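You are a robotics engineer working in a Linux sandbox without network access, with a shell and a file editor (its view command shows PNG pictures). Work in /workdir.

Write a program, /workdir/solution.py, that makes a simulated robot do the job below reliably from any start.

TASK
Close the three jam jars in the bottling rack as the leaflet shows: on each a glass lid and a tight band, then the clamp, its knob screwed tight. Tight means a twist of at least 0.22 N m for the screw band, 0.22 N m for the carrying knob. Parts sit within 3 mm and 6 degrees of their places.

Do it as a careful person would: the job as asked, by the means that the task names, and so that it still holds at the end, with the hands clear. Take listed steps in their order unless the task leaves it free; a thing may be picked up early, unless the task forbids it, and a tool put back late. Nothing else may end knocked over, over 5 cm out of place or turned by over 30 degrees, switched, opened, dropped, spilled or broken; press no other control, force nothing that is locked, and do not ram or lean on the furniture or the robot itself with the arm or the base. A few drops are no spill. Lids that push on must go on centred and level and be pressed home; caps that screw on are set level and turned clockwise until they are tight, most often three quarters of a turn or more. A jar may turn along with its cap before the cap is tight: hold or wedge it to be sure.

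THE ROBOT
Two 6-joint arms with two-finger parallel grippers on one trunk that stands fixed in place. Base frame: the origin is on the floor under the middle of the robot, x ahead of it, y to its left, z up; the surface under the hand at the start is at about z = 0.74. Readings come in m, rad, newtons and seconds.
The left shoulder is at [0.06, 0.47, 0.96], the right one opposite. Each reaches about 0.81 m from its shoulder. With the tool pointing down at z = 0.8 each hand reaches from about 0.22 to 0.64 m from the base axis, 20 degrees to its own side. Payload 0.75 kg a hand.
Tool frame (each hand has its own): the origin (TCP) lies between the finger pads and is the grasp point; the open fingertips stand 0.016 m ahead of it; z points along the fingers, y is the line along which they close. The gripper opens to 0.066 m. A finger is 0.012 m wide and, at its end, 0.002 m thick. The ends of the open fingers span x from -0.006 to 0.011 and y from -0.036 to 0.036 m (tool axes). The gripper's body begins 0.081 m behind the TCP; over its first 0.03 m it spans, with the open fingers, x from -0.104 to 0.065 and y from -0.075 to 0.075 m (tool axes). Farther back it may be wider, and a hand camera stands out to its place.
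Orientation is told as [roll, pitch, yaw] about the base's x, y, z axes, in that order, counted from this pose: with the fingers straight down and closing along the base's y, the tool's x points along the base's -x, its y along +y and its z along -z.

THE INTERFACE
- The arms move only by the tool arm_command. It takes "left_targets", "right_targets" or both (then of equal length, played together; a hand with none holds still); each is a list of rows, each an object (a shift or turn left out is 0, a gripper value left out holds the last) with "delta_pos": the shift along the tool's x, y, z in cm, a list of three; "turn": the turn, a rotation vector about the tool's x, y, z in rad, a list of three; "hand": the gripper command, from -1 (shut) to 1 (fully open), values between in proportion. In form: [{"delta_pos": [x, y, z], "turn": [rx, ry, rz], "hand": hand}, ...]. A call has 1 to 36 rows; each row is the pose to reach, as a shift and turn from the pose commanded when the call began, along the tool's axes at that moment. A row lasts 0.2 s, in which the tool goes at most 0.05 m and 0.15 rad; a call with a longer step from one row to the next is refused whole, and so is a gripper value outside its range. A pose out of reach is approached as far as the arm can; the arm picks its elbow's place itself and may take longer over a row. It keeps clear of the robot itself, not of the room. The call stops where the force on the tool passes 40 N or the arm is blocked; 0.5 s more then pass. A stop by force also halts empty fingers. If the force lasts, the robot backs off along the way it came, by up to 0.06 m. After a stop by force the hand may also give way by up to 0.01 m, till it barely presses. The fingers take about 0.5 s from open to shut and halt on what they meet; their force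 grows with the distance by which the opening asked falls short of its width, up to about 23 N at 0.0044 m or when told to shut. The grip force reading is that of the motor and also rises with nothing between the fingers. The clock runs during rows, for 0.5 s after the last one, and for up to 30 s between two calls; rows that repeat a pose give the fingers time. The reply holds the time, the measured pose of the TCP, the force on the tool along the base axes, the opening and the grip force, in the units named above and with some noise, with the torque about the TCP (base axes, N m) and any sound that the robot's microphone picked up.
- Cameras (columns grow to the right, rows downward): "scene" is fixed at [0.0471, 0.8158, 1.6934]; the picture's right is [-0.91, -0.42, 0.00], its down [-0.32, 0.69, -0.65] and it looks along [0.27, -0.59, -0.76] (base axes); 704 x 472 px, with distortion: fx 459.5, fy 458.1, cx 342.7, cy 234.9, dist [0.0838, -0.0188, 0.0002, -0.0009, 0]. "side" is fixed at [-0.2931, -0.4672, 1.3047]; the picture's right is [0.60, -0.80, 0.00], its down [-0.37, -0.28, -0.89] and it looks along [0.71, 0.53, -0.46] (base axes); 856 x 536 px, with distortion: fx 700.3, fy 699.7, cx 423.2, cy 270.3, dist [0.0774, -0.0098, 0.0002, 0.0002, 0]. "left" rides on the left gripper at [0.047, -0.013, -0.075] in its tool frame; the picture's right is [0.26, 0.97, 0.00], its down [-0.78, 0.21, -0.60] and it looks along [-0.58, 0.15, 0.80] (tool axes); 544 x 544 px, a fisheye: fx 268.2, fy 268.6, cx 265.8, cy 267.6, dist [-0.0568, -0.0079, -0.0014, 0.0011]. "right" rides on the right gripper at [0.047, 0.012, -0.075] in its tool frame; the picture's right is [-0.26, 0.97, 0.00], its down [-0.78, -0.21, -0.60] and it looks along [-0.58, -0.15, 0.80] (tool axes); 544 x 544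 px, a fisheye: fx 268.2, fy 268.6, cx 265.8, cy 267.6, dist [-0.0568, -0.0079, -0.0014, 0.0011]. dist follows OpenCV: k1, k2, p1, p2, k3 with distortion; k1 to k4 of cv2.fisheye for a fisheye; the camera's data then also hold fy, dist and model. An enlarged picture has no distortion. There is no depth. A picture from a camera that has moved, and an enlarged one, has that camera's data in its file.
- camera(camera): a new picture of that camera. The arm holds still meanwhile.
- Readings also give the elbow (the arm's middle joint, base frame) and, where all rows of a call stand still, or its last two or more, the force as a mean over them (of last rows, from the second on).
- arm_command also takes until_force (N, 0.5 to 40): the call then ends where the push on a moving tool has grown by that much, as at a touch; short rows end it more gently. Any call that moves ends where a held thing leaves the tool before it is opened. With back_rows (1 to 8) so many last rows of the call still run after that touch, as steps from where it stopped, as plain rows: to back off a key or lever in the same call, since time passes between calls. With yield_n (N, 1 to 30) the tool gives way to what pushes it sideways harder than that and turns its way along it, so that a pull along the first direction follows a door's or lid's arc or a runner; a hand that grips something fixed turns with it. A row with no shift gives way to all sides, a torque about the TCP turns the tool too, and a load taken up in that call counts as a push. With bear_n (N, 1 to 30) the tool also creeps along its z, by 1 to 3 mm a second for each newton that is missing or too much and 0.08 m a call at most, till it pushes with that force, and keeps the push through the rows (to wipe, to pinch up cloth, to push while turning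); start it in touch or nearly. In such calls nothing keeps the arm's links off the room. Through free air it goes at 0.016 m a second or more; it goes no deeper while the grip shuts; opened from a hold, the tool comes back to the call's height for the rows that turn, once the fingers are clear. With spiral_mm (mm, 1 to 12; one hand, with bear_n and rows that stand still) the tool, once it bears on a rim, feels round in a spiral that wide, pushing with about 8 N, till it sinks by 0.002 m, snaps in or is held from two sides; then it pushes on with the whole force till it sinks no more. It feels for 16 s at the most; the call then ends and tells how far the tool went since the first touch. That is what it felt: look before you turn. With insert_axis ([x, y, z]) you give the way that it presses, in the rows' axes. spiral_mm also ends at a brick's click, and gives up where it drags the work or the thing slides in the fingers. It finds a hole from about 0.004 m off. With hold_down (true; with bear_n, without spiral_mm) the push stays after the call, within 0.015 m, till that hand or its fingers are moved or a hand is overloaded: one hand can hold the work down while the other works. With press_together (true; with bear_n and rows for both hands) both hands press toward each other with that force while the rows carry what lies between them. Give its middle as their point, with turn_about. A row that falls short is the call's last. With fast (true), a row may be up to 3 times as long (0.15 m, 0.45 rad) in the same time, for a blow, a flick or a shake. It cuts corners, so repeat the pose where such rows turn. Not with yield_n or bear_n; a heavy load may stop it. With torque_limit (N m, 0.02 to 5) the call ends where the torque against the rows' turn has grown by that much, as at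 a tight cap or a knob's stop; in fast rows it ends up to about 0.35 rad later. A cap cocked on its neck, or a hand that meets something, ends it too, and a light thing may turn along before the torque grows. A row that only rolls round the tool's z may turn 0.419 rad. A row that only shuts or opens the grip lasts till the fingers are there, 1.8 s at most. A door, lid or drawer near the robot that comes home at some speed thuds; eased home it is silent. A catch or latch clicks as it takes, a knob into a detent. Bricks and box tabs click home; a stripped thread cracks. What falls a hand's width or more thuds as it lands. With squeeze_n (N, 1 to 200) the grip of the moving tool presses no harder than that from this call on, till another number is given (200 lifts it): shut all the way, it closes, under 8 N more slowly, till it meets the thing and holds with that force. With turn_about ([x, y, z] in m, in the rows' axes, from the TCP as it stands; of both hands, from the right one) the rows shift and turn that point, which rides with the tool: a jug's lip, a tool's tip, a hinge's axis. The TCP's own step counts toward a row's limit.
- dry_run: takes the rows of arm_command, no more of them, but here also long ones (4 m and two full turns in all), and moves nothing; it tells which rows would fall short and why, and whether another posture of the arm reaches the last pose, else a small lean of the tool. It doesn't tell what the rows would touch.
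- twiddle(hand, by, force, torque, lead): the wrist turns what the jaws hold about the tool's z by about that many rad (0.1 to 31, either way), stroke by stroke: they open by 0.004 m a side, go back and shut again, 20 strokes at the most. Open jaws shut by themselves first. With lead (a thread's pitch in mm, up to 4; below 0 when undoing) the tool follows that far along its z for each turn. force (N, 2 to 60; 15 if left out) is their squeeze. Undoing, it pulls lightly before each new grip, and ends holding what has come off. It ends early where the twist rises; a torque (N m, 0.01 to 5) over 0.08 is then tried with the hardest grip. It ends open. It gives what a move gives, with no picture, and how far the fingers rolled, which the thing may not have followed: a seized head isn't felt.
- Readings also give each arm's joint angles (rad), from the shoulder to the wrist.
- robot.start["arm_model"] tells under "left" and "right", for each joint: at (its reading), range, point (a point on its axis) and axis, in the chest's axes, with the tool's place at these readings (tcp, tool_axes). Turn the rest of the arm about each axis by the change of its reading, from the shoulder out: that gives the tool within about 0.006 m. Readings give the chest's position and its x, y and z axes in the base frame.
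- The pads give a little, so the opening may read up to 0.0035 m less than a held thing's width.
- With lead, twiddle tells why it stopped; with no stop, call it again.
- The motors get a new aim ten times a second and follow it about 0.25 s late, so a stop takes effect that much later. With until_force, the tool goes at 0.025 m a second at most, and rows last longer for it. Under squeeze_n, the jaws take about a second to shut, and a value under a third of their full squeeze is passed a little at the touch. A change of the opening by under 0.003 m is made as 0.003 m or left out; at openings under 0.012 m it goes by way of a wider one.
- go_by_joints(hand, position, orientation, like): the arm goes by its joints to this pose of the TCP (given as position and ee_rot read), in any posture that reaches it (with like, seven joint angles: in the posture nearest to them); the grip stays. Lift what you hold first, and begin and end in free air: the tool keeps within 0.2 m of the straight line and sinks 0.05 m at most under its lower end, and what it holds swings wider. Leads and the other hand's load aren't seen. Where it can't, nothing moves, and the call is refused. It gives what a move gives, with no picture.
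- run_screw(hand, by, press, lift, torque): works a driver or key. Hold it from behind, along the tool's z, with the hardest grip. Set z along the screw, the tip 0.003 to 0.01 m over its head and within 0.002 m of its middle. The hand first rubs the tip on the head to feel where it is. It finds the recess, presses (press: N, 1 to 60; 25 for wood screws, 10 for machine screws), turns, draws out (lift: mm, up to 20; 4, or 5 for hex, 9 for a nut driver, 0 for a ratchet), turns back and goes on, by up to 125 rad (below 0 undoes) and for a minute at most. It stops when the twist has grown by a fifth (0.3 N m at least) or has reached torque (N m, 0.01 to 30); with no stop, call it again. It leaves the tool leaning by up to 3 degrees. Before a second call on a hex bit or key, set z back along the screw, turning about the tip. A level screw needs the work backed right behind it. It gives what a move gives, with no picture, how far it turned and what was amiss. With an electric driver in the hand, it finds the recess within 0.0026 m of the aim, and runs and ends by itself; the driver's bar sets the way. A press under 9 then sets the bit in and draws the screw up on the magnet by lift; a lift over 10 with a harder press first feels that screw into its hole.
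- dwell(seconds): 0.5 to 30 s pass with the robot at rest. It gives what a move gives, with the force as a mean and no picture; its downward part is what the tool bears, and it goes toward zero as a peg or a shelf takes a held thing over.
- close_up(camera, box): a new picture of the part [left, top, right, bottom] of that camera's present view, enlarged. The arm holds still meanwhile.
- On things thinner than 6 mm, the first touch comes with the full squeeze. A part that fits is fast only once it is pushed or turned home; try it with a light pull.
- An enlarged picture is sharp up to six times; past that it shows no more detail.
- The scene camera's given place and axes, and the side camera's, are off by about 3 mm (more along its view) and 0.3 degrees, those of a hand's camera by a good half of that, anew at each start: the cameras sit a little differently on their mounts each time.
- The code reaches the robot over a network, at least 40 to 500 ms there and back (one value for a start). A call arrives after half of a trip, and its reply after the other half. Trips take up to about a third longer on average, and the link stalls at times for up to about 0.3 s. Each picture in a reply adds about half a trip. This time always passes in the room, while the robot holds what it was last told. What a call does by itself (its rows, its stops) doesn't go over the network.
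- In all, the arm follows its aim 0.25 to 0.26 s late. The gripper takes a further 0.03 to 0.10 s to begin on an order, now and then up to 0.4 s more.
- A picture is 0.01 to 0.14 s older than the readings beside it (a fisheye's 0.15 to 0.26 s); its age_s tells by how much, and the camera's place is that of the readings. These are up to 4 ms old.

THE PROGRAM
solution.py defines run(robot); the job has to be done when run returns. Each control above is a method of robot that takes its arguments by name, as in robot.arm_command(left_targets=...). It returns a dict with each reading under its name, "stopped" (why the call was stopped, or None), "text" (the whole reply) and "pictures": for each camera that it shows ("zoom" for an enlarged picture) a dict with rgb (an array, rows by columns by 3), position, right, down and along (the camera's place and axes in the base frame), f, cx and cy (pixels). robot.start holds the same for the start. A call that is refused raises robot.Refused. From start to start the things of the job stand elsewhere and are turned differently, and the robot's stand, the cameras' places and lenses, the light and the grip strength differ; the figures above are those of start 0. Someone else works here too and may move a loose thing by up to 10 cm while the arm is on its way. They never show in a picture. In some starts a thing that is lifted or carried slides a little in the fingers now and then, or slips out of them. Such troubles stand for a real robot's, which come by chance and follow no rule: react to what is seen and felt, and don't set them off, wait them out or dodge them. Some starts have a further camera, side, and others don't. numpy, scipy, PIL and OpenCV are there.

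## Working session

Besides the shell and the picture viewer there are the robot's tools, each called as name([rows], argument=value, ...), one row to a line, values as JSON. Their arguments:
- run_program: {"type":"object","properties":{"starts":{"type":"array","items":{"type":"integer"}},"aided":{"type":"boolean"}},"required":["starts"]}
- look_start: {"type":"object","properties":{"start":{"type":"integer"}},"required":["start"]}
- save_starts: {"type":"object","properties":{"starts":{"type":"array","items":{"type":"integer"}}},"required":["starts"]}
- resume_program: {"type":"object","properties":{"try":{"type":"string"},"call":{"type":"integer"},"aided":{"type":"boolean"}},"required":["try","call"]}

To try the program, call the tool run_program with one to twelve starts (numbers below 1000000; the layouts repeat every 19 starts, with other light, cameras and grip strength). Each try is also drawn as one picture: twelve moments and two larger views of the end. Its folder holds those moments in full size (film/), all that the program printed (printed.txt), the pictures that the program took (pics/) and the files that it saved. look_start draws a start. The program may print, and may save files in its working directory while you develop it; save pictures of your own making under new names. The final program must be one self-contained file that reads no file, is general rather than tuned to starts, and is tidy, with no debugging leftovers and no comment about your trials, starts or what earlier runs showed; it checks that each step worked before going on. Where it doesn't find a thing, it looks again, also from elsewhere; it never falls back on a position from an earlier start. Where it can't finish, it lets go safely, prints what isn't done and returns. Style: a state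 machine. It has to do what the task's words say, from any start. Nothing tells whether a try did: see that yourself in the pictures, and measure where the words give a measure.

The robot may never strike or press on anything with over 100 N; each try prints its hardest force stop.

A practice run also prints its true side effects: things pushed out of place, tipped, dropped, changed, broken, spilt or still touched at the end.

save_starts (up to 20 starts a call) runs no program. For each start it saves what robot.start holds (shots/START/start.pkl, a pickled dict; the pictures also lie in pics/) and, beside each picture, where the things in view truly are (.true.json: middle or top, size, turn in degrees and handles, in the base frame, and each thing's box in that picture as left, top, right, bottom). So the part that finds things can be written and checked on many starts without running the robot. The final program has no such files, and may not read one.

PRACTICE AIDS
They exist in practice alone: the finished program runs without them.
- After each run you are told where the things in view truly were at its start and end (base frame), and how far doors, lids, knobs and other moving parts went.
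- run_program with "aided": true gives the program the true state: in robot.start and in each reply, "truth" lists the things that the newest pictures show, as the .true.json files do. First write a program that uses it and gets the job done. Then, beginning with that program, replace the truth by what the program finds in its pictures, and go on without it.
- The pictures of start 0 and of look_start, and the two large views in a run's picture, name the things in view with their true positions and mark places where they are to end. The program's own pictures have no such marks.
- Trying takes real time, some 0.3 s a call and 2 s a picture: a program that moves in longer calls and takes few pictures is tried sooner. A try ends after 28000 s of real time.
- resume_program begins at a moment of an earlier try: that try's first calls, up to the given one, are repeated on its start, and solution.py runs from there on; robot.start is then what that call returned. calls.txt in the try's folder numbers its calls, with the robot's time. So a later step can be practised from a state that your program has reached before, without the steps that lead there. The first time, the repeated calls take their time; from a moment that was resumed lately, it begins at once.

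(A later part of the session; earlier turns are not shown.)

run_program(starts=[103,122,100,101,102,104,110,95,97,107,111,113], aided=true)

```text
start 103: the program ran to its end; ended at 90 s after 73 calls; force stops 1, the hardest at 40 N; side effects: none; picture: runs/010_start103/film.png
truly, at the start (base frame, m): plum jam jar middle [0.342, 0.145, 0.777], turned 160.0 degrees; glass lid middle [0.446, 0.253, 0.759], turned -134.0 degrees; plum jam jar middle [0.665, 0.141, 0.789], turned 164.0 degrees; glass lid middle [0.35, 0.309, 0.747], turned -109.0 degrees; plum jam jar middle [0.633, 0.296, 0.789], turned -153.0 degrees; glass lid middle [0.452, 0.138, 0.759], turned -16.0 degrees; three-armed clamp middle [0.646, -0.211, 0.76], turned 10.0 degrees; screw band middle [0.433, -0.307, 0.762], turned 54.0 degrees; screw band middle [0.331, -0.112, 0.75], turned -111.0 degrees; screw band middle [0.405, -0.22, 0.762], turned 113.0 degrees; carrying knob middle [0.477, -0.163, 0.769], turned -47.0 degrees; bottling rack middle [0.495, 0.0, 0.814], turned -90.0 degrees; preserving board middle [0.535, 0.0, 0.746], turned -90.0 degrees
truly, at the end (base frame, m): plum jam jar middle [0.342, 0.145, 0.777], turned 160.0 degrees; glass lid middle [0.446, 0.253, 0.759], turned -134.0 degrees; plum jam jar middle [0.665, 0.141, 0.789], turned 164.0 degrees; glass lid middle [0.35, 0.309, 0.747], turned -109.0 degrees; plum jam jar middle [0.633, 0.296, 0.789], turned -153.0 degrees; glass lid middle [0.452, 0.138, 0.759], turned -16.0 degrees; three-armed clamp middle [0.49, 0.013, 0.856], turned 23.0 degrees; screw band middle [0.433, -0.307, 0.762], turned 54.0 degrees; screw band middle [0.331, -0.112, 0.75], turned -111.0 degrees; screw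 band middle [0.405, -0.22, 0.762], turned 113.0 degrees; carrying knob middle [0.495, 0.0, 0.888], turned -51.0 degrees; bottling rack middle [0.495, 0.0, 0.814], turned -90.0 degrees; preserving board middle [0.535, 0.0, 0.746], turned -90.0 degrees; jam batch leaflet middle [0.882, -0.019, 0.873], turned -89.0 degrees; pastry board middle [0.53, 0.0, 0.534], turned -90.0 degrees
truly, parts that move: linen top drawer slides from 0 (shut) to 230 (open) mm: 0 at the start, 0 to 0 on the way, 0 at the end
n tcp [-4.4 -0.4 48.4] w23.1 F [4. 4. 6.] Mz -0.03 clamp [-1.2  0.9 22. ] yaw113 tilt 1
in tcp [-3.8 -0.4 41.5] w23.1 F [2. 4. 7.] Mz 0.01 clamp [-0.2  0.9 15. ] yaw113 tilt 1
in tcp [-3.7 -0.3 34.4] w23.1 F [4. 5. 6.] Mz -0.04 clamp [-0.2  0.9  8. ] yaw113 tilt 1
in tcp [-4.1 -0.9 27.5] w23.1 F [4. 5. 6.] Mz -0.03 clamp [-0.2 -0.1  1. ] yaw113 tilt 1
open tcp [-4.2 -1.5 26.9] w35.2 F [-11. -12.  -2.] Mz 0.06 clamp [-1.2 -0.1  1. ] yaw113 tilt 0
  look after clamp [ 0.1  0.3 -0.8 -0.   4.8 -0.4] rack 56 0.29 3.2 board 92 0.43 16.6
left tcp [-3.3 -1.9 77.8] w35.2 F [ -2.  -2. -10.] Mz -0.05 clamp [-1.2 -0.1  1. ] yaw113 tilt 0
  look pre knob [ -0.1  -3.9   5.7   3.7 -13.5  -9.4] rack 48 0.5 11.7 board 62 0.57 19.8
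down tcp [0.4 1.1 0.9] w66.0 F [4. 2. 6.] Mz 0.22 knob [  0.7   3.9 -37. ] yaw-47 tilt 0
settled tcp [-0.4 -0.5 -0.4] w66.0 F [0. 0. 4.] Mz -0.13 knob [  0.7   3.9 -37. ] yaw-47 tilt 0
shut tcp [-0.6 -0.7 -0.8] w34.1 F [-1. -1.  6.] Mz 0.0 knob [ -0.3   3.9 -37. ] yaw-47 tilt 0
  look held knob [0.1 0.8 0.2 1.3 0.6 0.5] rack 6 0.01 0.0 board 43 0.09 10.4
  slip [ 0.2  1.3 -0.3] tilt 1
  look over knob [ 0.6  1.  -1.9 -1.6  3.1  1.7] rack 99 0.46 4.6 board 55 0.66 1.6
  slip [-2.5  0.2 -5. ] tilt 2
  look hover knob [ 0.4  0.8  0.2  1.3 -0.2 -0. ] rack 0 0.0 0.0 board 50 0.68 1.6
hover tcp [ 1.6 -4.1 46.6] w34.1 F [-27. -22.  -5.] Mz -0.1 knob [ 0.8  1.1 16. ] yaw-39 tilt 0
in tcp [ 1.6 -4.7 39.9] w34.1 F [27. 23.  5.] Mz 0.1 knob [ 1.8  1.1 10. ] yaw-39 tilt 1
in tcp [ 0.1 -2.  37.6] w34.1 F [19. 16. 15.] Mz 0.09 knob [-0.2  3.1  8. ] yaw-38 tilt 4
 # 70 arm_command stops so far: 1, the hardest at 40 N | stopped in row 5 (right hand): the force on the tool passed its limit at 40 N (the readings are from after the stop); the commanded pose is now the measured one
stroke tcp [ -1.   -3.8 158. ] w34.1 F [-24. -20.  -3.] Mz -0.09 knob [ -1.    0.9 128. ] yaw-51 tilt 6
       tcp [ -1.   -3.8 158. ] w34.1 F [-24. -20.  -3.] Mz -0.09 clamp [ 1.  -1.3 96. ] yaw113 tilt 0
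 # 71 arm_command stops so far: 1, the hardest at 40 N
open tcp [ -0.7  -4.5 157.7] w46.2 F [-6. -6. -3.] Mz -0.04 knob [ -0.   -0.1 119. ] yaw-51 tilt 0
 # 72 arm_command stops so far: 1, the hardest at 40 N
  look after knob [ 0.2  0.8  0.5  0.5  0.3 -0.2] rack 4 0.21 0.1 board 86 0.72 1.1
left tcp [  1.2  -3.  212.1] w46.2 F [-22. -20.  -8.] Mz -0.09 knob [ -0.   -0.1 119. ] yaw-51 tilt 0
 tcp [  1.2  -3.  212.1] w46.2 F [-22. -20.  -8.] Mz -0.09 clamp [ 1.  -1.3 96. ] yaw113 tilt 0

start 122: the program crashed; ended at 249 s after 139 calls; force stops 0; side effects: none; picture: runs/010_start122/film.png
truly, at the start (base frame, m): plum jam jar middle [0.342, 0.145, 0.777], turned 160.0 degrees; glass lid middle [0.446, 0.253, 0.759], turned -134.0 degrees; plum jam jar middle [0.665, 0.141, 0.789], turned 164.0 degrees; glass lid middle [0.35, 0.309, 0.747], turned -109.0 degrees; plum jam jar middle [0.633, 0.296, 0.789], turned -153.0 degrees; glass lid middle [0.452, 0.138, 0.759], turned -16.0 degrees; three-armed clamp middle [0.646, -0.211, 0.76], turned 10.0 degrees; screw band middle [0.433, -0.307, 0.762], turned 54.0 degrees; screw band middle [0.331, -0.112, 0.75], turned -111.0 degrees; screw band middle [0.405, -0.22, 0.762], turned 113.0 degrees; carrying knob middle [0.477, -0.163, 0.769], turned -47.0 degrees; bottling rack middle [0.495, 0.0, 0.814], turned -90.0 degrees; preserving board middle [0.535, 0.0, 0.746], turned -90.0 degrees; pointed tree half middle [0.39, -0.268, 0.579], turned -90.0 degrees
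truly, at the end (base frame, m): plum jam jar middle [0.342, 0.145, 0.777], turned 160.0 degrees; glass lid middle [0.446, 0.253, 0.759], turned -134.0 degrees; plum jam jar middle [0.665, 0.141, 0.789], turned 164.0 degrees; glass lid middle [0.35, 0.309, 0.747], turned -109.0 degrees; plum jam jar middle [0.633, 0.296, 0.789], turned -153.0 degrees; glass lid middle [0.452, 0.138, 0.759], turned -16.0 degrees; three-armed clamp middle [0.489, 0.014, 0.856], turned 21.0 degrees; screw band middle [0.433, -0.307, 0.762], turned 54.0 degrees; screw band middle [0.331, -0.112, 0.75], turned -111.0 degrees; screw band middle [0.405, -0.22, 0.762], turned 113.0 degrees; carrying knob middle [0.495, 0.0, 0.885], turned -126.0 degrees; bottling rack middle [0.495, 0.0, 0.814], turned -90.0 degrees; preserving board middle [0.535, 0.0, 0.746], turned -90.0 degrees; grooved house base middle [0.57, 0.0, 0.543], turned -90.0 degrees; pastry board middle [0.53, 0.0, 0.534], turned -90.0 degrees; jam batch leaflet middle [0.882, -0.019, 0.873], turned -89.0 degrees
p [ 0.   1.3 -0.2] tilt 0
  look over knob [ 0.1  1.4 -0.1  2.  -1.6 -1.2] rack 5 0.41 0.2 board 63 0.71 0.3
  slip [ 0.2 -0.3  0.3] tilt 1
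  look hover knob [-0.2  1.2 -0.1  1.5 -0.7  0.5] rack 0 0.0 0.0 board 55 0.72 0.2
hover tcp [ 1.2 -1.4 52.8] w34.1 F [11. 10.  6.] Mz 0.11 knob [ 1.  1. 16.] yaw-40 tilt 1
in tcp [ 0.9 -3.1 44.2] w34.1 F [25. 22.  2.] Mz 0.08 knob [-0. -0.  8.] yaw-40 tilt 1
in tcp [ 0.6 -3.5 42.6] w34.1 F [23. 19.  8.] Mz 0.19 knob [-0. -0.  6.] yaw-39 tilt 0
stroke tcp [ -1.7  -1.6 155.9] w34.1 F [-16. -26.  -4.] Mz 0.2 knob [ -0.  -0. 119.] yaw-119 tilt 0
       tcp [ -1.7  -1.6 155.9] w34.1 F [-16. -26.  -4.] Mz 0.2 clamp [ 0.5 -0.5 96. ] yaw111 tilt 0
stroke tcp [ -2.5  -1.6 156.3] w34.4 F [-18. -27.   1.] Mz 0.17 knob [ -0.  -0. 119.] yaw160 tilt 0
       tcp [ -2.5  -1.6 156.3] w34.4 F [-18. -27.   1.] Mz 0.17 clamp [-0.5  0.5 96. ] yaw111 tilt 0
stroke tcp [ -2.   -1.6 154.2] w34.1 F [-10. -17.  -0.] Mz 0.12 knob [ -0.  -0. 118.] yaw80 tilt 0
       tcp [ -2.   -1.6 154.2] w34.1 F [-10. -17.  -0.] Mz 0.12 clamp [-0.5 -0.5 96. ] yaw111 tilt 0
stroke tcp [ -2.5  -1.4 153.8] w34.3 F [-17. -26.  -1.] Mz 0.16 knob [ -0.  -0. 118.] yaw-1 tilt 0
       tcp [ -2.5  -1.4 153.8] w34.3 F [-17. -26.  -1.] Mz 0.16 clamp [-0.5 -0.5 96. ] yaw111 tilt 0
stroke tcp [ -2.1  -1.5 156.1] w34.5 F [-18. -28.  -1.] Mz 0.15 knob [ -0.  -0. 118.] yaw-82 tilt 0
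       tcp [ -2.1  -1.5 156.1] w34.5 F [-18. -28.  -1.] Mz 0.15 clamp [-0.5 -0.5 96. ] yaw111 tilt 0
stroke tcp [ -1.6  -1.2 157.1] w34.1 F [-1. -3.  4.] Mz 0.07 knob [ -0.  -0. 117.] yaw-163 tilt 0
       tcp [ -1.6  -1.2 157.1] w34.1 F [-1. -3.  4.] Mz 0.07 clamp [-0.5 -0.5 96. ] yaw111 tilt 0
stroke tcp [ -1.   -1.5 157.6] w34.5 F [-17. -25.   0.] Mz 0.15 knob [ -0.  -0. 117.] yaw117 tilt 0
       tcp [ -1.   -1.5 157.6] w34.5 F [-17. -25.   0.] Mz 0.15 clamp [-0.5 -0.5 96. ] yaw111 tilt 0
stroke tcp [ -1.9  -1.2 154.4] w34.3 F [-16. -27.   0.] Mz 0.14 knob [ -0.  -0. 117.] yaw36 tilt 0
       tcp [ -1.9  -1.2 154.4] w34.3 F [-16. -27.   0.] Mz 0.14 clamp [-0.5 -0.5 96. ] yaw111 tilt 0
stroke tcp [ -2.3  -1.5 152.7] w34.3 F [-17. -26.   1.] Mz 0.15 knob [ -0.  -0. 117.] yaw-45 tilt 0
       tcp [ -2.3  -1.5 152.7] w34.3 F [-17. -26.   1.] Mz 0.15 clamp [-0.5 -0.5 96. ] yaw111 tilt 0
stroke tcp [ -2.1  -1.5 152.8] w34.5 F [-17. -27.  -0.] Mz 0.15 knob [ -0.  -0. 116.] yaw-126 tilt 0
       tcp [ -2.1  -1.5 152.8] w34.5 F [-17. -27.  -0.] Mz 0.15 clamp [-0.5 -0.5 96. ] yaw111 tilt 0
time limit

start 100: the program ran to its end; ended at 60 s after 47 calls; force stops 0; side effects: none; picture: runs/010_start100/film.png
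truly, at the start (base frame, m): plum jam jar middle [0.35, 0.303, 0.781], turned 143.0 degrees; glass lid middle [0.462, 0.421, 0.754], turned 141.0 degrees; plum jam jar middle [0.725, 0.223, 0.781], turned 92.0 degrees; glass lid middle [0.692, 0.384, 0.755], turned -115.0 degrees; plum jam jar middle [0.59, 0.389, 0.789], turned 104.0 degrees; glass lid middle [0.368, 0.412, 0.75], turned -42.0 degrees; three-armed clamp middle [0.594, -0.112, 0.76], turned -66.0 degrees; screw band middle [0.464, -0.219, 0.759], turned -163.0 degrees; screw band middle [0.455, -0.134, 0.762], turned 68.0 degrees; screw band middle [0.34, -0.062, 0.75], turned -39.0 degrees; carrying knob middle [0.386, -0.227, 0.757], turned 155.0 degrees; bottling rack middle [0.495, 0.1, 0.814], turned -90.0 degrees; preserving board middle [0.535, 0.1, 0.746], turned -90.0 degrees
truly, at the end (base frame, m): plum jam jar middle [0.35, 0.303, 0.781], turned 143.0 degrees; glass lid middle [0.462, 0.421, 0.754], turned 141.0 degrees; plum jam jar middle [0.725, 0.223, 0.781], turned 92.0 degrees; glass lid middle [0.692, 0.384, 0.755], turned -115.0 degrees; plum jam jar middle [0.59, 0.389, 0.789], turned 104.0 degrees; glass lid middle [0.368, 0.412, 0.75], turned -42.0 degrees; three-armed clamp middle [0.594, -0.112, 0.76], turned -66.0 degrees; screw band middle [0.464, -0.219, 0.759], turned -163.0 degrees; screw band middle [0.455, -0.134, 0.762], turned 68.0 degrees; screw band middle [0.34, -0.062, 0.75], turned -39.0 degrees; carrying knob middle [0.386, -0.227, 0.757], turned 155.0 degrees
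truly, parts that move: linen top drawer slides from 0 (shut) to 230 (open) mm: 0 at the start, 0 to 0 on the way, 0 at the end
  look survey [  5.3  -7.7  -1.4 -27.   48.9 -55.2] rack 157 0.37 3.1 board 132 0.71 4.4
  look survey [ 0.3 -1.2 -1.5 -2.4  0.8 -0.7] rack 21 0.65 0.5 board 122 0.7 1.1
  look survey [ 2.1  1.8  0.7  7.3 -1.1 -0.2] rack 103 0.48 3.8 board 49 0.65 3.5
  look survey [-0.   0.9 -0.   1.4  0.5  0. ] rack 35 0.67 0.1 board 162 0.62 0.5
  look survey [ 0.   1.3 -0.6  3.9  6.1  1.9] rack 91 0.47 1.3 board 106 0.65 0.6
  look survey [-0.8  1.2 -2.2 -3.5 -2.2 -0.3] rack 122 0.44 2.2 board 142 0.68 20.9
  look survey [  1.7   1.5   1.3   8.7 -21.8  41.5] rack 92 0.49 1.0 board 120 0.73 2.7
  look survey [-1.  -1.1 -1.   7.5  3.2 -1.8] rack 166 0.51 0.9 board 77 0.74 2.0
  look survey [ 0.1 -0.6 -2.4  1.8  3.9  2.5] rack 112 0.51 1.8 board 44 0.67 0.1
  look survey [-0.3 -0.8  0.2 -4.7 -1.   0.6] rack 15 0.68 0.2 board 124 0.68 0.5
  look survey [-0.3 -0.1  0.  -1.8  1.2 -0.3] rack 43 0.71 0.0 board 122 0.72 0.5
  look survey [-0.2 -0.3 -0.2  0.7 -0.2 -0.7] rack 36 0.64 0.0 board 142 0.77 0.1
  look odd [ 0.  -0.2  0.5  0.   1.  -0.2] rack 24 0.72 0.1 board 36 0.74 0.0
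  look odd [ 0.2  0.2 -0.1  1.5 -1.7 -0.6] rack 19 0.56 0.1 board 62 0.71 0.2

start 101: the program ran to its end; ended at 62 s after 47 calls; force stops 0; side effects: none; picture: runs/010_start101/film.png
truly, at the start (base frame, m): plum jam jar middle [0.591, 0.234, 0.789], turned 1.0 degrees; glass lid middle [0.343, 0.339, 0.747], turned 153.0 degrees; plum jam jar middle [0.744, 0.209, 0.765], turned 94.0 degrees; glass lid middle [0.442, 0.368, 0.754], turned -104.0 degrees; plum jam jar middle [0.6, 0.337, 0.789], turned -48.0 degrees; glass lid middle [0.515, 0.268, 0.759], turned 39.0 degrees; three-armed clamp middle [0.618, -0.15, 0.76], turned -90.0 degrees; screw band middle [0.33, -0.18, 0.75], turned 156.0 degrees; screw band middle [0.503, -0.219, 0.762], turned 57.0 degrees; screw band middle [0.331, -0.097, 0.75], turned 159.0 degrees; carrying knob middle [0.404, 0.211, 0.769], turned -49.0 degrees; bottling rack middle [0.495, 0.05, 0.814], turned -90.0 degrees; preserving board middle [0.535, 0.05, 0.746], turned -90.0 degrees
truly, at the end (base frame, m): plum jam jar middle [0.591, 0.234, 0.789], turned 1.0 degrees; glass lid middle [0.343, 0.339, 0.747], turned 153.0 degrees; plum jam jar middle [0.744, 0.209, 0.765], turned 94.0 degrees; glass lid middle [0.442, 0.368, 0.754], turned -104.0 degrees; plum jam jar middle [0.6, 0.337, 0.789], turned -48.0 degrees; glass lid middle [0.515, 0.268, 0.759], turned 39.0 degrees; three-armed clamp middle [0.618, -0.15, 0.76], turned -90.0 degrees; screw band middle [0.33, -0.18, 0.75], turned 156.0 degrees; screw band middle [0.503, -0.219, 0.762], turned 57.0 degrees; screw band middle [0.331, -0.097, 0.75], turned 159.0 degrees; carrying knob middle [0.404, 0.211, 0.769], turned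 -49.0 degrees
truly, parts that move: linen top drawer slides from 0 (shut) to 230 (open) mm: 0 at the start, 0 to 0 on the way, 0 at the end
  look survey [  2.    1.7  -0.7  17.5  10.4 -45.2] rack 262 0.33 2.5 board 141 0.76 2.1
  look survey [ 0.4 -0.5 -0.3 -2.1 -2.2  0.4] rack 24 0.49 0.4 board 121 0.75 0.2
  look survey [ 0.6  0.8 -0.2  2.   1.6 -0.4] rack 12 0.52 0.5 board 54 0.7 0.1
  look survey [ 0.3 -0.1 -0.8  1.1  1.9  1.3] rack 143 0.35 0.5 board 157 0.72 0.4
  look survey [-0.9  1.3  0.6  4.5  2.   1.3] rack 101 0.48 0.9 board 110 0.74 0.5
  look survey [-0.9  0.7 -0.5  0.1 -1.5 -1.1] rack 40 0.45 0.5 board 156 0.76 1.2
  look survey [  4.4   0.8  -2.3  43.  -16.2 -43.7] rack 145 0.45 3.7 board 122 0.71 1.7
  look survey [-1.2  0.4 -0.8  0.4  2.6 -0.1] rack 65 0.35 0.2 board 86 0.72 0.2
  look survey [-0.3 -0.1  0.4  0.2  0.9  1.3] rack 5 0.21 0.2 board 52 0.64 0.1
  look survey [-0.1  0.4  0.1 -2.6  3.6  0.8] rack 37 0.58 0.0 board 126 0.69 0.1
  look survey [-0.1 -0.5 -0.  -2.7  2.   0.2] rack 36 0.63 0.0 board 120 0.71 0.2
  look survey [-0.   0.4  0.4  0.5 -1.5 -0.6] rack 46 0.71 0.1 board 148 0.76 1.7
  look odd [ 0.6 -0.5  0.4 -2.6  1.  -0.7] rack 11 0.52 0.1 board 39 0.72 0.1
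  look odd [ 0.1  0.7  0.7  1.7  0.2 -0.3] rack 0 0.0 0.0 board 55 0.73 0.4

start 102: the program ran to its end; ended at 58 s after 47 calls; force stops 0; side effects: none; picture: runs/010_start102/film.png
truly, at the start (base frame, m): plum jam jar middle [0.46, 0.265, 0.789], turned 73.0 degrees; glass lid middle [0.494, 0.369, 0.759], turned -11.0 degrees; plum jam jar middle [0.313, 0.285, 0.765], turned 173.0 degrees; glass lid middle [0.572, 0.384, 0.759], turned -115.0 degrees; plum jam jar middle [0.65, 0.193, 0.789], turned -10.0 degrees; glass lid middle [0.652, 0.269, 0.759], turned 105.0 degrees; three-armed clamp middle [0.618, -0.1, 0.76], turned -90.0 degrees; screw band middle [0.371, -0.123, 0.758], turned 170.0 degrees; screw band middle [0.436, -0.219, 0.759], turned 99.0 degrees; screw band middle [0.516, -0.22, 0.759], turned 137.0 degrees; carrying knob middle [0.357, -0.019, 0.757], turned -172.0 degrees; bottling rack middle [0.495, 0.1, 0.814], turned -90.0 degrees; preserving board middle [0.535, 0.1, 0.746], turned -90.0 degrees
truly, at the end (base frame, m): plum jam jar middle [0.46, 0.265, 0.789], turned 73.0 degrees; glass lid middle [0.494, 0.369, 0.759], turned -11.0 degrees; plum jam jar middle [0.313, 0.285, 0.765], turned 173.0 degrees; glass lid middle [0.572, 0.384, 0.759], turned -115.0 degrees; plum jam jar middle [0.65, 0.193, 0.789], turned -10.0 degrees; glass lid middle [0.652, 0.269, 0.759], turned 105.0 degrees; three-armed clamp middle [0.618, -0.1, 0.76], turned -90.0 degrees; screw band middle [0.371, -0.123, 0.758], turned 170.0 degrees; screw band middle [0.436, -0.219, 0.759], turned 99.0 degrees; screw band middle [0.516, -0.22, 0.759], turned 137.0 degrees; carrying knob middle [0.357, -0.019, 0.757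], turned -172.0 degrees
truly, parts that move: linen top drawer slides from 0 (shut) to 230 (open) mm: 0 at the start, 0 to 0 on the way, 0 at the end
  look survey [ -4.8   0.8   1.7  23.9   2.5 -68.4] rack 121 0.38 2.8 board 115 0.65 10.2
  look survey [ 0.5 -1.  -1.6  1.8 -1.8 -3.4] rack 25 0.62 0.3 board 106 0.67 1.6
  look survey [ 0.6  0.5  0.2  3.4  1.3 -3.2] rack 28 0.61 0.3 board 42 0.61 0.5
  look survey [ 1.1 -0.6  0.1  5.4  6.6 -1.6] rack 94 0.34 2.6 board 134 0.64 1.8
  look survey [-0.9  0.6 -0.1  3.7  2.5  1.5] rack 47 0.63 0.4 board 105 0.68 0.8
  look survey [-2.5  0.9 -0.7 -0.4 -0.4 -0.9] rack 10 0.46 0.2 board 144 0.68 4.5
  look survey [ -2.9  -0.4   1.1 -39.7  29.7 -34.9] rack 162 0.42 3.8 board 128 0.67 3.1
  look survey [ 1.1 -0.3  0.2  1.3 -4.5  1.6] rack 105 0.43 0.6 board 102 0.68 1.7
  look survey [-0.8  1.2  0.4  1.4 -0.3 -0.5] rack 74 0.24 0.9 board 73 0.65 0.3
  look survey [-0.6  0.7 -0.6 -6.5  4.2 -0.3] rack 37 0.62 0.1 board 131 0.63 2.6
  look survey [ 0.3 -0.2 -0.9 -1.4  0.1  0.8] rack 6 0.36 0.2 board 118 0.66 0.5
  look survey [ 0.3  0.6 -0.4  3.   2.5  0.2] rack 128 0.39 1.4 board 126 0.69 1.7
  look odd [-0.6  1.  -0.4 -1.6 -2.  -0.9] rack 6 0.14 0.8 board 146 0.55 0.8
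  look odd [-0.8  0.1  0.1 -0.8 -2.8  0.2] rack 18 0.32 0.1 board 72 0.57 0.5

start 104: the program ran to its end; ended at 57 s after 47 calls; force stops 0; side effects: none; picture: runs/010_start104/film.png
truly, at the start (base frame, m): plum jam jar middle [0.478, 0.331, 0.789], turned 173.0 degrees; glass lid middle [0.457, 0.421, 0.754], turned 110.0 degrees; plum jam jar middle [0.745, 0.225, 0.765], turned 160.0 degrees; glass lid middle [0.582, 0.359, 0.759], turned 3.0 degrees; plum jam jar middle [0.664, 0.364, 0.789], turned 134.0 degrees; glass lid middle [0.4, 0.336, 0.759], turned -1.0 degrees; three-armed clamp middle [0.618, -0.1, 0.76], turned -90.0 degrees; screw band middle [0.432, -0.081, 0.762], turned 32.0 degrees; screw band middle [0.413, -0.194, 0.762], turned -68.0 degrees; screw band middle [0.515, -0.165, 0.762], turned -90.0 degrees; carrying knob middle [0.345, -0.134, 0.757], turned -177.0 degrees; bottling rack middle [0.495, 0.1, 0.814], turned -90.0 degrees; preserving board middle [0.535, 0.1, 0.746], turned -90.0 degrees
truly, at the end (base frame, m): plum jam jar middle [0.478, 0.331, 0.789], turned 173.0 degrees; glass lid middle [0.457, 0.421, 0.754], turned 110.0 degrees; plum jam jar middle [0.745, 0.225, 0.765], turned 160.0 degrees; glass lid middle [0.582, 0.359, 0.759], turned 3.0 degrees; plum jam jar middle [0.664, 0.364, 0.789], turned 134.0 degrees; glass lid middle [0.4, 0.336, 0.759], turned -1.0 degrees; three-armed clamp middle [0.618, -0.1, 0.76], turned -90.0 degrees; screw band middle [0.432, -0.081, 0.762], turned 32.0 degrees; screw band middle [0.413, -0.194, 0.762], turned -68.0 degrees; screw band middle [0.515, -0.165, 0.762], turned -90.0 degrees; carrying knob middle [0.345, -0.134, 0.757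], turned -177.0 degrees
truly, parts that move: linen top drawer slides from 0 (shut) to 230 (open) mm: 0 at the start, 0 to 0 on the way, 0 at the end
  look survey [  1.9  -0.7  -2.  -10.4  -5.1  11.1] rack 171 0.43 0.6 board 136 0.73 1.4
  look survey [-0.4 -0.3 -0.1 -0.9 -1.6 -2.1] rack 27 0.61 0.0 board 120 0.72 1.1
  look survey [0.3 0.  0.3 0.4 0.2 1.1] rack 22 0.3 0.4 board 50 0.68 0.0
  look survey [ 0.9 -0.8 -0.1  0.6  0.9 -0.8] rack 22 0.68 0.1 board 148 0.71 0.1
  look survey [ 0.8  0.1 -0.1  2.  -1.   3.4] rack 51 0.67 0.0 board 106 0.71 0.5
  look survey [-1.9  0.1 -2.  -0.6 -4.9  0.9] rack 58 0.65 0.1 board 146 0.7 11.1
  look survey [  2.8   1.8   2.    6.1 -13.  103.6] rack 107 0.42 1.2 board 124 0.72 44.8
  look survey [-2.8 -0.4 -1.6  8.1  0.8  2.8] rack 134 0.52 1.3 board 84 0.72 2.1
  look survey [ 1.1 -1.4 -3.4 -0.6  4.4  0.9] rack 32 0.51 0.4 board 46 0.64 5.4
  look survey [ 0.7  0.4  0.1 -1.2 -2.4 -0.1] rack 30 0.39 0.0 board 125 0.71 0.9
  look survey [ 0.5  0.9 -0.3  1.7  1.1 -0.1] rack 29 0.59 0.5 board 121 0.74 0.3
  look survey [ 0.1  0.2 -0.  -0.9  0.2 -1.3] rack 16 0.52 0.3 board 130 0.76 0.1
  look odd [ 0.7  0.1  0.1  1.1 -0.   1.1] rack 2 0.22 0.2 board 30 0.74 0.1
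  look odd [ 0.6  0.7 -0.2  2.1  0.6 -1. ] rack 0 0.0 0.0 board 55 0.75 0.3

start 110: the program ran to its end; ended at 75 s after 47 calls; force stops 0; side effects: none; picture: runs/010_start110/film.png
truly, at the start (base frame, m): plum jam jar middle [0.35, 0.244, 0.782], turned 86.0 degrees; glass lid middle [0.599, 0.242, 0.759], turned 139.0 degrees; plum jam jar middle [0.524, 0.168, 0.789], turned 7.0 degrees; glass lid middle [0.352, 0.177, 0.747], turned 127.0 degrees; plum jam jar middle [0.753, 0.316, 0.765], turned 66.0 degrees; glass lid middle [0.657, 0.094, 0.759], turned -73.0 degrees; three-armed clamp middle [0.648, -0.183, 0.76], turned 92.0 degrees; screw band middle [0.341, -0.144, 0.75], turned -123.0 degrees; screw band middle [0.37, -0.321, 0.756], turned -161.0 degrees; screw band middle [0.509, -0.239, 0.762], turned -89.0 degrees; carrying knob middle [0.39, -0.241, 0.769], turned 138.0 degrees; bottling rack middle [0.495, 0.0, 0.814], turned -90.0 degrees; preserving board middle [0.535, 0.0, 0.746], turned -90.0 degrees
truly, at the end (base frame, m): plum jam jar middle [0.35, 0.244, 0.782], turned 86.0 degrees; glass lid middle [0.599, 0.242, 0.759], turned 139.0 degrees; plum jam jar middle [0.524, 0.168, 0.789], turned 7.0 degrees; glass lid middle [0.352, 0.177, 0.747], turned 127.0 degrees; plum jam jar middle [0.753, 0.316, 0.765], turned 66.0 degrees; glass lid middle [0.657, 0.094, 0.759], turned -73.0 degrees; three-armed clamp middle [0.648, -0.183, 0.76], turned 92.0 degrees; screw band middle [0.341, -0.144, 0.75], turned -123.0 degrees; screw band middle [0.37, -0.321, 0.756], turned -161.0 degrees; screw band middle [0.509, -0.239, 0.762], turned -89.0 degrees; carrying knob middle [0.39, -0.241, 0.769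], turned 138.0 degrees
truly, parts that move: linen top drawer slides from 0 (shut) to 230 (open) mm: 0 at the start, 0 to 0 on the way, 0 at the end
  look survey [-2.7 -1.1  3.3 32.2 41.7 65. ] rack 171 0.53 6.4 board 136 0.71 1.6
  look survey [ 0.8 -0.2 -0.4  0.1 -0.3  1.2] rack 29 0.61 0.0 board 98 0.73 2.4
  look survey [-0.8 -1.3 -0.2 -0.8  1.2 -0.4] rack 43 0.31 1.0 board 48 0.67 0.3
  look survey [ 1.2 -2.9  0.4  2.2  5.1  1.6] rack 16 0.56 0.8 board 135 0.73 3.1
  look survey [ 1.3 -0.8 -0.7  1.9  2.4  1.1] rack 46 0.68 0.1 board 114 0.74 1.6
  look survey [-0.6  0.  -0.2  0.3  3.6 -0.9] rack 16 0.59 0.2 board 143 0.75 0.8
  look survey [ 0.6  1.3 -0.1 23.5 -2.6 -9.3] rack 138 0.49 0.9 board 127 0.7 0.4
  look survey [-0.4  0.3 -0.2  1.1  1.4  0.5] rack 26 0.3 0.1 board 115 0.73 0.1
  look survey [ 0.3  0.   0.3 -1.1  0.5  0.6] rack 41 0.49 0.2 board 57 0.66 0.3
  look survey [ 0.3  0.6  0.1 -6.3 -0.8 -0.7] rack 80 0.41 0.6 board 136 0.65 1.3
  look survey [ 0.4 -0.3 -0.3 -2.3 -1.9  0.7] rack 37 0.63 0.0 board 112 0.72 0.5
  look survey [-0.5 -0.1 -0.2  4.5 -1.5  0.2] rack 35 0.72 0.1 board 140 0.75 0.9
  look odd [ 0.5  2.6 -0.9  3.1 -6.3  1.7] rack 0 0.0 0.0 board 35 0.72 7.8
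  look odd [ 0.8 -0.9 -0.  -1.8  0.6  0.6] rack 0 0.0 0.0 board 38 0.7 0.9

start 95: the program ran to its end; ended at 50 s after 39 calls; force stops 0; side effects: none; picture: runs/010_start95/film.png
truly, at the start (base frame, m): plum jam jar middle [0.352, 0.191, 0.782], turned 23.0 degrees; glass lid middle [0.693, 0.294, 0.755], turned 69.0 degrees; plum jam jar middle [0.644, 0.095, 0.789], turned 172.0 degrees; glass lid middle [0.537, 0.152, 0.759], turned 76.0 degrees; plum jam jar middle [0.503, 0.268, 0.789], turned 141.0 degrees; glass lid middle [0.377, 0.277, 0.755], turned -9.0 degrees; three-armed clamp middle [0.66, -0.244, 0.76], turned 87.0 degrees; screw band middle [0.438, -0.224, 0.762], turned 98.0 degrees; screw band middle [0.346, -0.278, 0.75], turned 73.0 degrees; screw band middle [0.526, -0.169, 0.762], turned 136.0 degrees; carrying knob middle [0.357, -0.171, 0.757], turned -166.0 degrees; bottling rack middle [0.495, 0.0, 0.814], turned -90.0 degrees; preserving board middle [0.535, 0.0, 0.746], turned -90.0 degrees
truly, at the end (base frame, m): plum jam jar middle [0.352, 0.191, 0.782], turned 23.0 degrees; glass lid middle [0.693, 0.294, 0.755], turned 69.0 degrees; plum jam jar middle [0.644, 0.095, 0.789], turned 172.0 degrees; glass lid middle [0.537, 0.152, 0.759], turned 76.0 degrees; plum jam jar middle [0.503, 0.268, 0.789], turned 141.0 degrees; glass lid middle [0.377, 0.277, 0.755], turned -9.0 degrees; three-armed clamp middle [0.66, -0.244, 0.76], turned 87.0 degrees; screw band middle [0.438, -0.224, 0.762], turned 98.0 degrees; screw band middle [0.346, -0.278, 0.75], turned 73.0 degrees; screw band middle [0.526, -0.169, 0.762], turned 136.0 degrees; carrying knob middle [0.357, -0.171, 0.757], turned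 -166.0 degrees; bottling rack middle [0.495, 0.0, 0.814], turned -90.0 degrees; preserving board middle [0.535, 0.0, 0.746], turned -90.0 degrees
truly, parts that move: linen top drawer slides from 0 (shut) to 230 (open) mm: 0 at the start, 0 to 0 on the way, 0 at the end
  look survey [ -3.5  11.7   1.9  46.9 -28.6   3.9] rack 202 0.48 1.7 board 132 0.72 3.6
  look survey [-0.  -0.9  0.2  2.  -5.  -2.6] rack 75 0.51 0.5 board 107 0.72 3.5
  look survey [-1.9 -4.  -0.3 -0.3  2.   0.7] rack 89 0.4 1.7 board 47 0.65 1.5
  look survey [ 1.5 -2.   0.5  1.5  2.9  3.9] rack 36 0.68 0.2 board 118 0.74 1.5
  look survey [ 1.4 -0.3 -0.6  0.6 -2.5 -0.6] rack 31 0.62 0.2 board 98 0.73 0.8
  look survey [-0.6  0.1  0.6  1.3 -0.8  3.1] rack 33 0.71 0.1 board 142 0.74 0.4
  look survey [ -1.    1.    0.4   7.4 -13.4  15. ] rack 73 0.42 0.8 board 109 0.7 1.2
  look survey [ 0.5 -0.  -0.2  0.6  0.1 -0.5] rack 0 0.0 0.0 board 105 0.68 0.1
  look survey [-0.  -0.4 -0.5  0.1  1.1 -0.4] rack 48 0.64 0.0 board 50 0.64 0.4
  look survey [-0.   0.8  0.1 -6.8  5.4  0.7] rack 81 0.43 0.7 board 123 0.61 1.0
  look survey [ 0.2  0.  -0.4 -3.2  1.  -0.2] rack 43 0.65 0.1 board 111 0.71 0.7
  look survey [-0.1 -0.4  0.1  3.  -0.5 -0.1] rack 34 0.7 0.1 board 134 0.76 1.0

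start 97: the program ran to its end; ended at 52 s after 39 calls; force stops 0; side effects: none; picture: runs/010_start97/film.png
truly, at the start (base frame, m): plum jam jar middle [0.71, 0.202, 0.783], turned -14.0 degrees; glass lid middle [0.375, 0.28, 0.754], turned -169.0 degrees; plum jam jar middle [0.601, 0.279, 0.789], turned 158.0 degrees; glass lid middle [0.458, 0.239, 0.759], turned -13.0 degrees; plum jam jar middle [0.436, 0.398, 0.789], turned 1.0 degrees; glass lid middle [0.336, 0.374, 0.747], turned 125.0 degrees; three-armed clamp middle [0.618, -0.1, 0.76], turned -90.0 degrees; screw band middle [0.331, -0.052, 0.75], turned -134.0 degrees; screw band middle [0.332, -0.148, 0.75], turned 48.0 degrees; screw band middle [0.483, -0.125, 0.762], turned 75.0 degrees; carrying knob middle [0.608, -0.208, 0.769], turned 104.0 degrees; bottling rack middle [0.495, 0.1, 0.814], turned -90.0 degrees; preserving board middle [0.535, 0.1, 0.746], turned -90.0 degrees
truly, at the end (base frame, m): plum jam jar middle [0.71, 0.202, 0.783], turned -14.0 degrees; glass lid middle [0.375, 0.28, 0.754], turned -169.0 degrees; plum jam jar middle [0.601, 0.279, 0.789], turned 158.0 degrees; glass lid middle [0.458, 0.239, 0.759], turned -13.0 degrees; plum jam jar middle [0.436, 0.398, 0.789], turned 1.0 degrees; glass lid middle [0.336, 0.374, 0.747], turned 125.0 degrees; three-armed clamp middle [0.618, -0.1, 0.76], turned -90.0 degrees; screw band middle [0.331, -0.052, 0.75], turned -134.0 degrees; screw band middle [0.332, -0.148, 0.75], turned 48.0 degrees; screw band middle [0.483, -0.125, 0.762], turned 75.0 degrees; carrying knob middle [0.608, -0.208, 0.769], turned 104.0 degrees; bottling rack middle [0.495, 0.1, 0.814], turned -90.0 degrees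; preserving board middle [0.535, 0.1, 0.746], turned -90.0 degrees
truly, parts that move: linen top drawer slides from 0 (shut) to 230 (open) mm: 0 at the start, 0 to 0 on the way, 0 at the end
  look survey [-2.6  1.6  5.1  9.9 -7.7 48.9] rack 136 0.51 1.8 board 138 0.72 2.5
  look survey [ 0.6 -0.4 -1.4  0.6 -5.4 -0. ] rack 31 0.67 0.3 board 116 0.75 2.8
  look survey [-1.  -0.9 -0.8 -2.1 -0.2  0.6] rack 18 0.54 0.3 board 48 0.71 0.5
  look survey [ 1.6 -2.2 -0.4 -0.4  0.1  0.6] rack 67 0.51 0.8 board 163 0.71 0.5
  look survey [ 0.8  0.1 -2.2  2.   0.   0.9] rack 44 0.72 0.3 board 114 0.71 1.1
  look survey [-3.1  2.2 -2.  -2.6 -5.5 -0. ] rack 52 0.52 0.1 board 147 0.7 12.4
  look survey [ -1.2   4.4   0.4  27.2   8.7 -40. ] rack 142 0.36 0.9 board 119 0.69 2.6
  look survey [ 0.8 -0.5  1.5 -4.4  2.7 -1.5] rack 84 0.47 1.9 board 91 0.7 3.0
  look survey [ 0.5 -0.9  0.5  1.9  1.   0. ] rack 61 0.41 0.2 board 57 0.63 0.6
  look survey [ 0.2  1.1  0.4 -5.4  2.  -1.4] rack 34 0.56 0.1 board 129 0.65 1.6
  look survey [ 0.5  0.4  0.4  0.6 -1.8 -1.1] rack 40 0.47 0.0 board 122 0.69 0.1
  look survey [ 0.2  0.9  1.1  2.1  2.5 -1.4] rack 48 0.54 0.5 board 146 0.72 1.2

start 107: the program ran to its end; ended at 53 s after 39 calls; force stops 0; side effects: none; picture: runs/010_start107/film.png
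truly, at the start (base frame, m): plum jam jar middle [0.68, 0.299, 0.789], turned 101.0 degrees; glass lid middle [0.615, 0.203, 0.759], turned 14.0 degrees; plum jam jar middle [0.644, -0.139, 0.789], turned -161.0 degrees; glass lid middle [0.368, 0.277, 0.75], turned 101.0 degrees; plum jam jar middle [0.585, 0.277, 0.789], turned -10.0 degrees; glass lid middle [0.517, 0.192, 0.759], turned -156.0 degrees; three-armed clamp middle [0.627, -0.263, 0.76], turned 5.0 degrees; screw band middle [0.47, -0.309, 0.762], turned 109.0 degrees; screw band middle [0.356, -0.163, 0.75], turned -54.0 degrees; screw band middle [0.392, -0.322, 0.757], turned 93.0 degrees; carrying knob middle [0.51, -0.23, 0.769], turned -39.0 degrees; bottling rack middle [0.495, 0.0, 0.814], turned -90.0 degrees; preserving board middle [0.535, 0.0, 0.746], turned -90.0 degrees
truly, at the end (base frame, m): plum jam jar middle [0.68, 0.299, 0.789], turned 101.0 degrees; glass lid middle [0.615, 0.203, 0.759], turned 14.0 degrees; plum jam jar middle [0.644, -0.139, 0.789], turned -161.0 degrees; glass lid middle [0.368, 0.277, 0.75], turned 101.0 degrees; plum jam jar middle [0.585, 0.277, 0.789], turned -10.0 degrees; glass lid middle [0.517, 0.192, 0.759], turned -156.0 degrees; three-armed clamp middle [0.627, -0.263, 0.76], turned 5.0 degrees; screw band middle [0.47, -0.309, 0.762], turned 109.0 degrees; screw band middle [0.356, -0.163, 0.75], turned -54.0 degrees; screw band middle [0.392, -0.322, 0.757], turned 93.0 degrees; carrying knob middle [0.51, -0.23, 0.769], turned -39.0 degrees; bottling rack middle [0.495, 0.0, 0.814], turned -90.0 degrees; preserving board middle [0.535, 0.0, 0.746], turned -90.0 degrees
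truly, parts that move: linen top drawer slides from 0 (shut) to 230 (open) mm: 0 at the start, 0 to 0 on the way, 0 at the end
  look survey [  2.3  -0.9   1.3 -29.6   0.7 -70.3] rack 144 0.48 3.6 board 111 0.73 2.8
  look survey [-2.  -2.1 -2.4 -0.8  0.5 -0.6] rack 56 0.48 0.8 board 92 0.68 5.7
  look survey [ 0.9  1.6 -0.7  1.1  1.2 -1.9] rack 45 0.55 0.6 board 34 0.62 1.0
  look survey [ 0.  -1.6  0.2  2.1  3.2  0.6] rack 20 0.68 0.2 board 114 0.73 0.6
  look survey [-0.3 -1.1 -0.3 -1.5  5.4  0.3] rack 29 0.66 0.4 board 105 0.73 1.2
  look survey [-1.   0.6 -0.1  0.8  1.7 -1.7] rack 8 0.48 0.2 board 136 0.75 1.6
  look survey [ -3.3  -1.4  -2.2 -25.4  11.7   0.6] rack 121 0.53 0.7 board 113 0.68 4.8
  look survey [ 1.   0.  -0.6 -0.4 -0.5 -0.4] rack 30 0.6 0.0 board 96 0.74 1.2
  look survey [-0.3  0.7  0.2  0.8  0.8 -0.8] rack 15 0.42 0.7 board 43 0.65 0.1
  look survey [-0.1  1.3  0.2 -2.5  3.7 -1.2] rack 39 0.49 0.0 board 90 0.68 0.5
  look survey [ 0.2 -0.1 -0.7 -2.7  1.9 -1. ] rack 50 0.65 0.1 board 92 0.69 0.5
  look survey [-0.1  0.   0.4 -2.   4.  -0.1] rack 44 0.66 0.0 board 132 0.78 0.2

start 111: the program ran to its end; ended at 51 s after 39 calls; force stops 0; side effects: none; picture: runs/010_start111/film.png
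truly, at the start (base frame, m): plum jam jar middle [0.342, 0.281, 0.777], turned 76.0 degrees; glass lid middle [0.352, 0.115, 0.747], turned 68.0 degrees; plum jam jar middle [0.626, 0.188, 0.789], turned -103.0 degrees; glass lid middle [0.416, 0.318, 0.755], turned 178.0 degrees; plum jam jar middle [0.444, 0.226, 0.789], turned 87.0 degrees; glass lid middle [0.61, 0.321, 0.754], turned -8.0 degrees; three-armed clamp middle [0.636, -0.265, 0.76], turned -81.0 degrees; screw band middle [0.473, -0.145, 0.762], turned -164.0 degrees; screw band middle [0.35, -0.251, 0.75], turned -131.0 degrees; screw band middle [0.451, -0.259, 0.762], turned -58.0 degrees; carrying knob middle [0.355, -0.182, 0.757], turned 88.0 degrees; bottling rack middle [0.495, 0.0, 0.814], turned -90.0 degrees; preserving board middle [0.535, 0.0, 0.746], turned -90.0 degrees
truly, at the end (base frame, m): plum jam jar middle [0.342, 0.281, 0.777], turned 76.0 degrees; glass lid middle [0.352, 0.115, 0.747], turned 68.0 degrees; plum jam jar middle [0.626, 0.188, 0.789], turned -103.0 degrees; glass lid middle [0.416, 0.318, 0.755], turned 178.0 degrees; plum jam jar middle [0.444, 0.226, 0.789], turned 87.0 degrees; glass lid middle [0.61, 0.321, 0.754], turned -8.0 degrees; three-armed clamp middle [0.636, -0.265, 0.76], turned -81.0 degrees; screw band middle [0.473, -0.145, 0.762], turned -164.0 degrees; screw band middle [0.35, -0.251, 0.75], turned -131.0 degrees; screw band middle [0.451, -0.259, 0.762], turned -58.0 degrees; carrying knob middle [0.355, -0.182, 0.757], turned 88.0 degrees; bottling rack middle [0.495, 0.0, 0.814], turned -90.0 degrees; preserving board middle [0.535, 0.0, 0.746], turned -90.0 degrees
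truly, parts that move: linen top drawer slides from 0 (shut) to 230 (open) mm: 0 at the start, 0 to 0 on the way, 0 at the end
  look survey [  1.6  -2.7  -0.  -57.8   0.9 -17.8] rack 139 0.49 3.4 board 127 0.76 1.3
  look survey [-0.2 -1.8 -1.9 -6.2 -1.7  6.5] rack 57 0.5 0.9 board 108 0.75 5.7
  look survey [ 0.8  1.1  0.3 -0.1 -1.4 -1.4] rack 52 0.55 0.2 board 50 0.67 0.2
  look survey [-1.  -0.9  0.2  3.6  2.5 -0.3] rack 86 0.53 0.3 board 126 0.75 1.6
  look survey [-0.8 -0.6 -0.2  0.1 -0.7 -0. ] rack 30 0.66 0.2 board 100 0.74 0.9
  look survey [-0.6  0.2  0.1 -2.2 -0.4 -1.4] rack 42 0.64 0.5 board 147 0.78 0.8
  look survey [ -2.3   3.8   0.7 -30.   45.7  48.5] rack 116 0.52 5.9 board 124 0.73 1.7
  look survey [ 1.7 -0.7  0.8 -3.6  0.1  1.9] rack 66 0.49 0.5 board 96 0.72 1.4
  look survey [ 1.  -2.2  0.6 -0.2 -0.4  0.5] rack 87 0.47 0.5 board 46 0.64 0.4
  look survey [-1.  -2.   0.2  9.4 -2.5  3.3] rack 28 0.65 0.0 board 134 0.65 5.3
  look survey [-0.2 -0.6 -0.2 -5.   3.3 -2.3] rack 61 0.18 1.4 board 106 0.7 3.8
  look survey [-1.   1.6 -2.1  1.5  6.8 -5.3] rack 236 0.46 6.2 board 146 0.76 2.1

start 113: the program ran to its end; ended at 52 s after 39 calls; force stops 0; side effects: none; picture: runs/010_start113/film.png
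truly, at the start (base frame, m): plum jam jar middle [0.355, 0.236, 0.777], turned -87.0 degrees; glass lid middle [0.693, 0.249, 0.755], turned -144.0 degrees; plum jam jar middle [0.661, 0.149, 0.789], turned -105.0 degrees; glass lid middle [0.36, 0.095, 0.747], turned -20.0 degrees; plum jam jar middle [0.445, 0.244, 0.789], turned -81.0 degrees; glass lid middle [0.54, 0.163, 0.759], turned -6.0 degrees; three-armed clamp middle [0.618, -0.25, 0.76], turned -90.0 degrees; screw band middle [0.43, -0.21, 0.762], turned -90.0 degrees; screw band middle [0.5, -0.24, 0.762], turned -178.0 degrees; screw band middle [0.397, -0.366, 0.757], turned 98.0 degrees; carrying knob middle [0.508, -0.306, 0.769], turned -19.0 degrees; bottling rack middle [0.495, -0.05, 0.814], turned -90.0 degrees; preserving board middle [0.535, -0.05, 0.746], turned -90.0 degrees
truly, at the end (base frame, m): plum jam jar middle [0.355, 0.236, 0.777], turned -87.0 degrees; glass lid middle [0.693, 0.249, 0.755], turned -144.0 degrees; plum jam jar middle [0.661, 0.149, 0.789], turned -105.0 degrees; glass lid middle [0.36, 0.095, 0.747], turned -20.0 degrees; plum jam jar middle [0.445, 0.244, 0.789], turned -81.0 degrees; glass lid middle [0.54, 0.163, 0.759], turned -6.0 degrees; three-armed clamp middle [0.618, -0.25, 0.76], turned -90.0 degrees; screw band middle [0.43, -0.21, 0.762], turned -90.0 degrees; screw band middle [0.5, -0.24, 0.762], turned -178.0 degrees; screw band middle [0.397, -0.366, 0.757], turned 98.0 degrees; carrying knob middle [0.508, -0.306, 0.769], turned -19.0 degrees; bottling rack middle [0.495, -0.05, 0.814], turned -90.0 degrees; preserving board middle [0.535, -0.05, 0.746], turned -90.0 degrees
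truly, parts that move: linen top drawer slides from 0 (shut) to 230 (open) mm: 0 at the start, 0 to 0 on the way, 0 at the end
  look survey [ 0.3  2.6  0.2 -2.5 -4.8 21.4] rack 110 0.49 0.3 board 123 0.74 5.6
  look survey [-0.9 -1.3 -1.2 -2.   0.5  2.3] rack 36 0.57 0.4 board 101 0.71 2.1
  look survey [-0.8 -1.2  0.1 -0.4  0.3  1.3] rack 22 0.41 0.7 board 53 0.66 0.3
  look survey [ 0.4 -2.4  0.2  0.2  2.4  2.2] rack 48 0.56 0.3 board 122 0.74 1.1
  look survey [ 0.4 -0.6 -0.   0.5  0.1 -0. ] rack 56 0.7 0.5 board 106 0.73 0.5
  look survey [ 0.2 -0.5  0.6  0.1  3.9 -0.9] rack 31 0.58 0.3 board 139 0.78 1.0
  look survey [ -2.3   3.3   0.8 -55.2  51.7  86. ] rack 126 0.44 5.2 board 130 0.68 19.1
  look survey [ 0.1  1.2 -0.7  0.5  0.8  3. ] rack 52 0.57 0.2 board 100 0.68 1.9
  look survey [ 1.2 -1.6  1.1 -1.8  1.1  2.4] rack 85 0.44 1.6 board 34 0.61 1.0
  look survey [-1.  -1.1 -0.1  1.   1.2  1.6] rack 138 0.41 1.3 board 151 0.57 3.2
  look survey [ 0.7  0.2 -1.2  0.7  2.7  1.8] rack 42 0.66 0.1 board 108 0.7 2.2
  look survey [-0.6 -0.3 -0.4 -0.   6.8  2.4] rack 181 0.46 1.3 board 147 0.76 6.5
```

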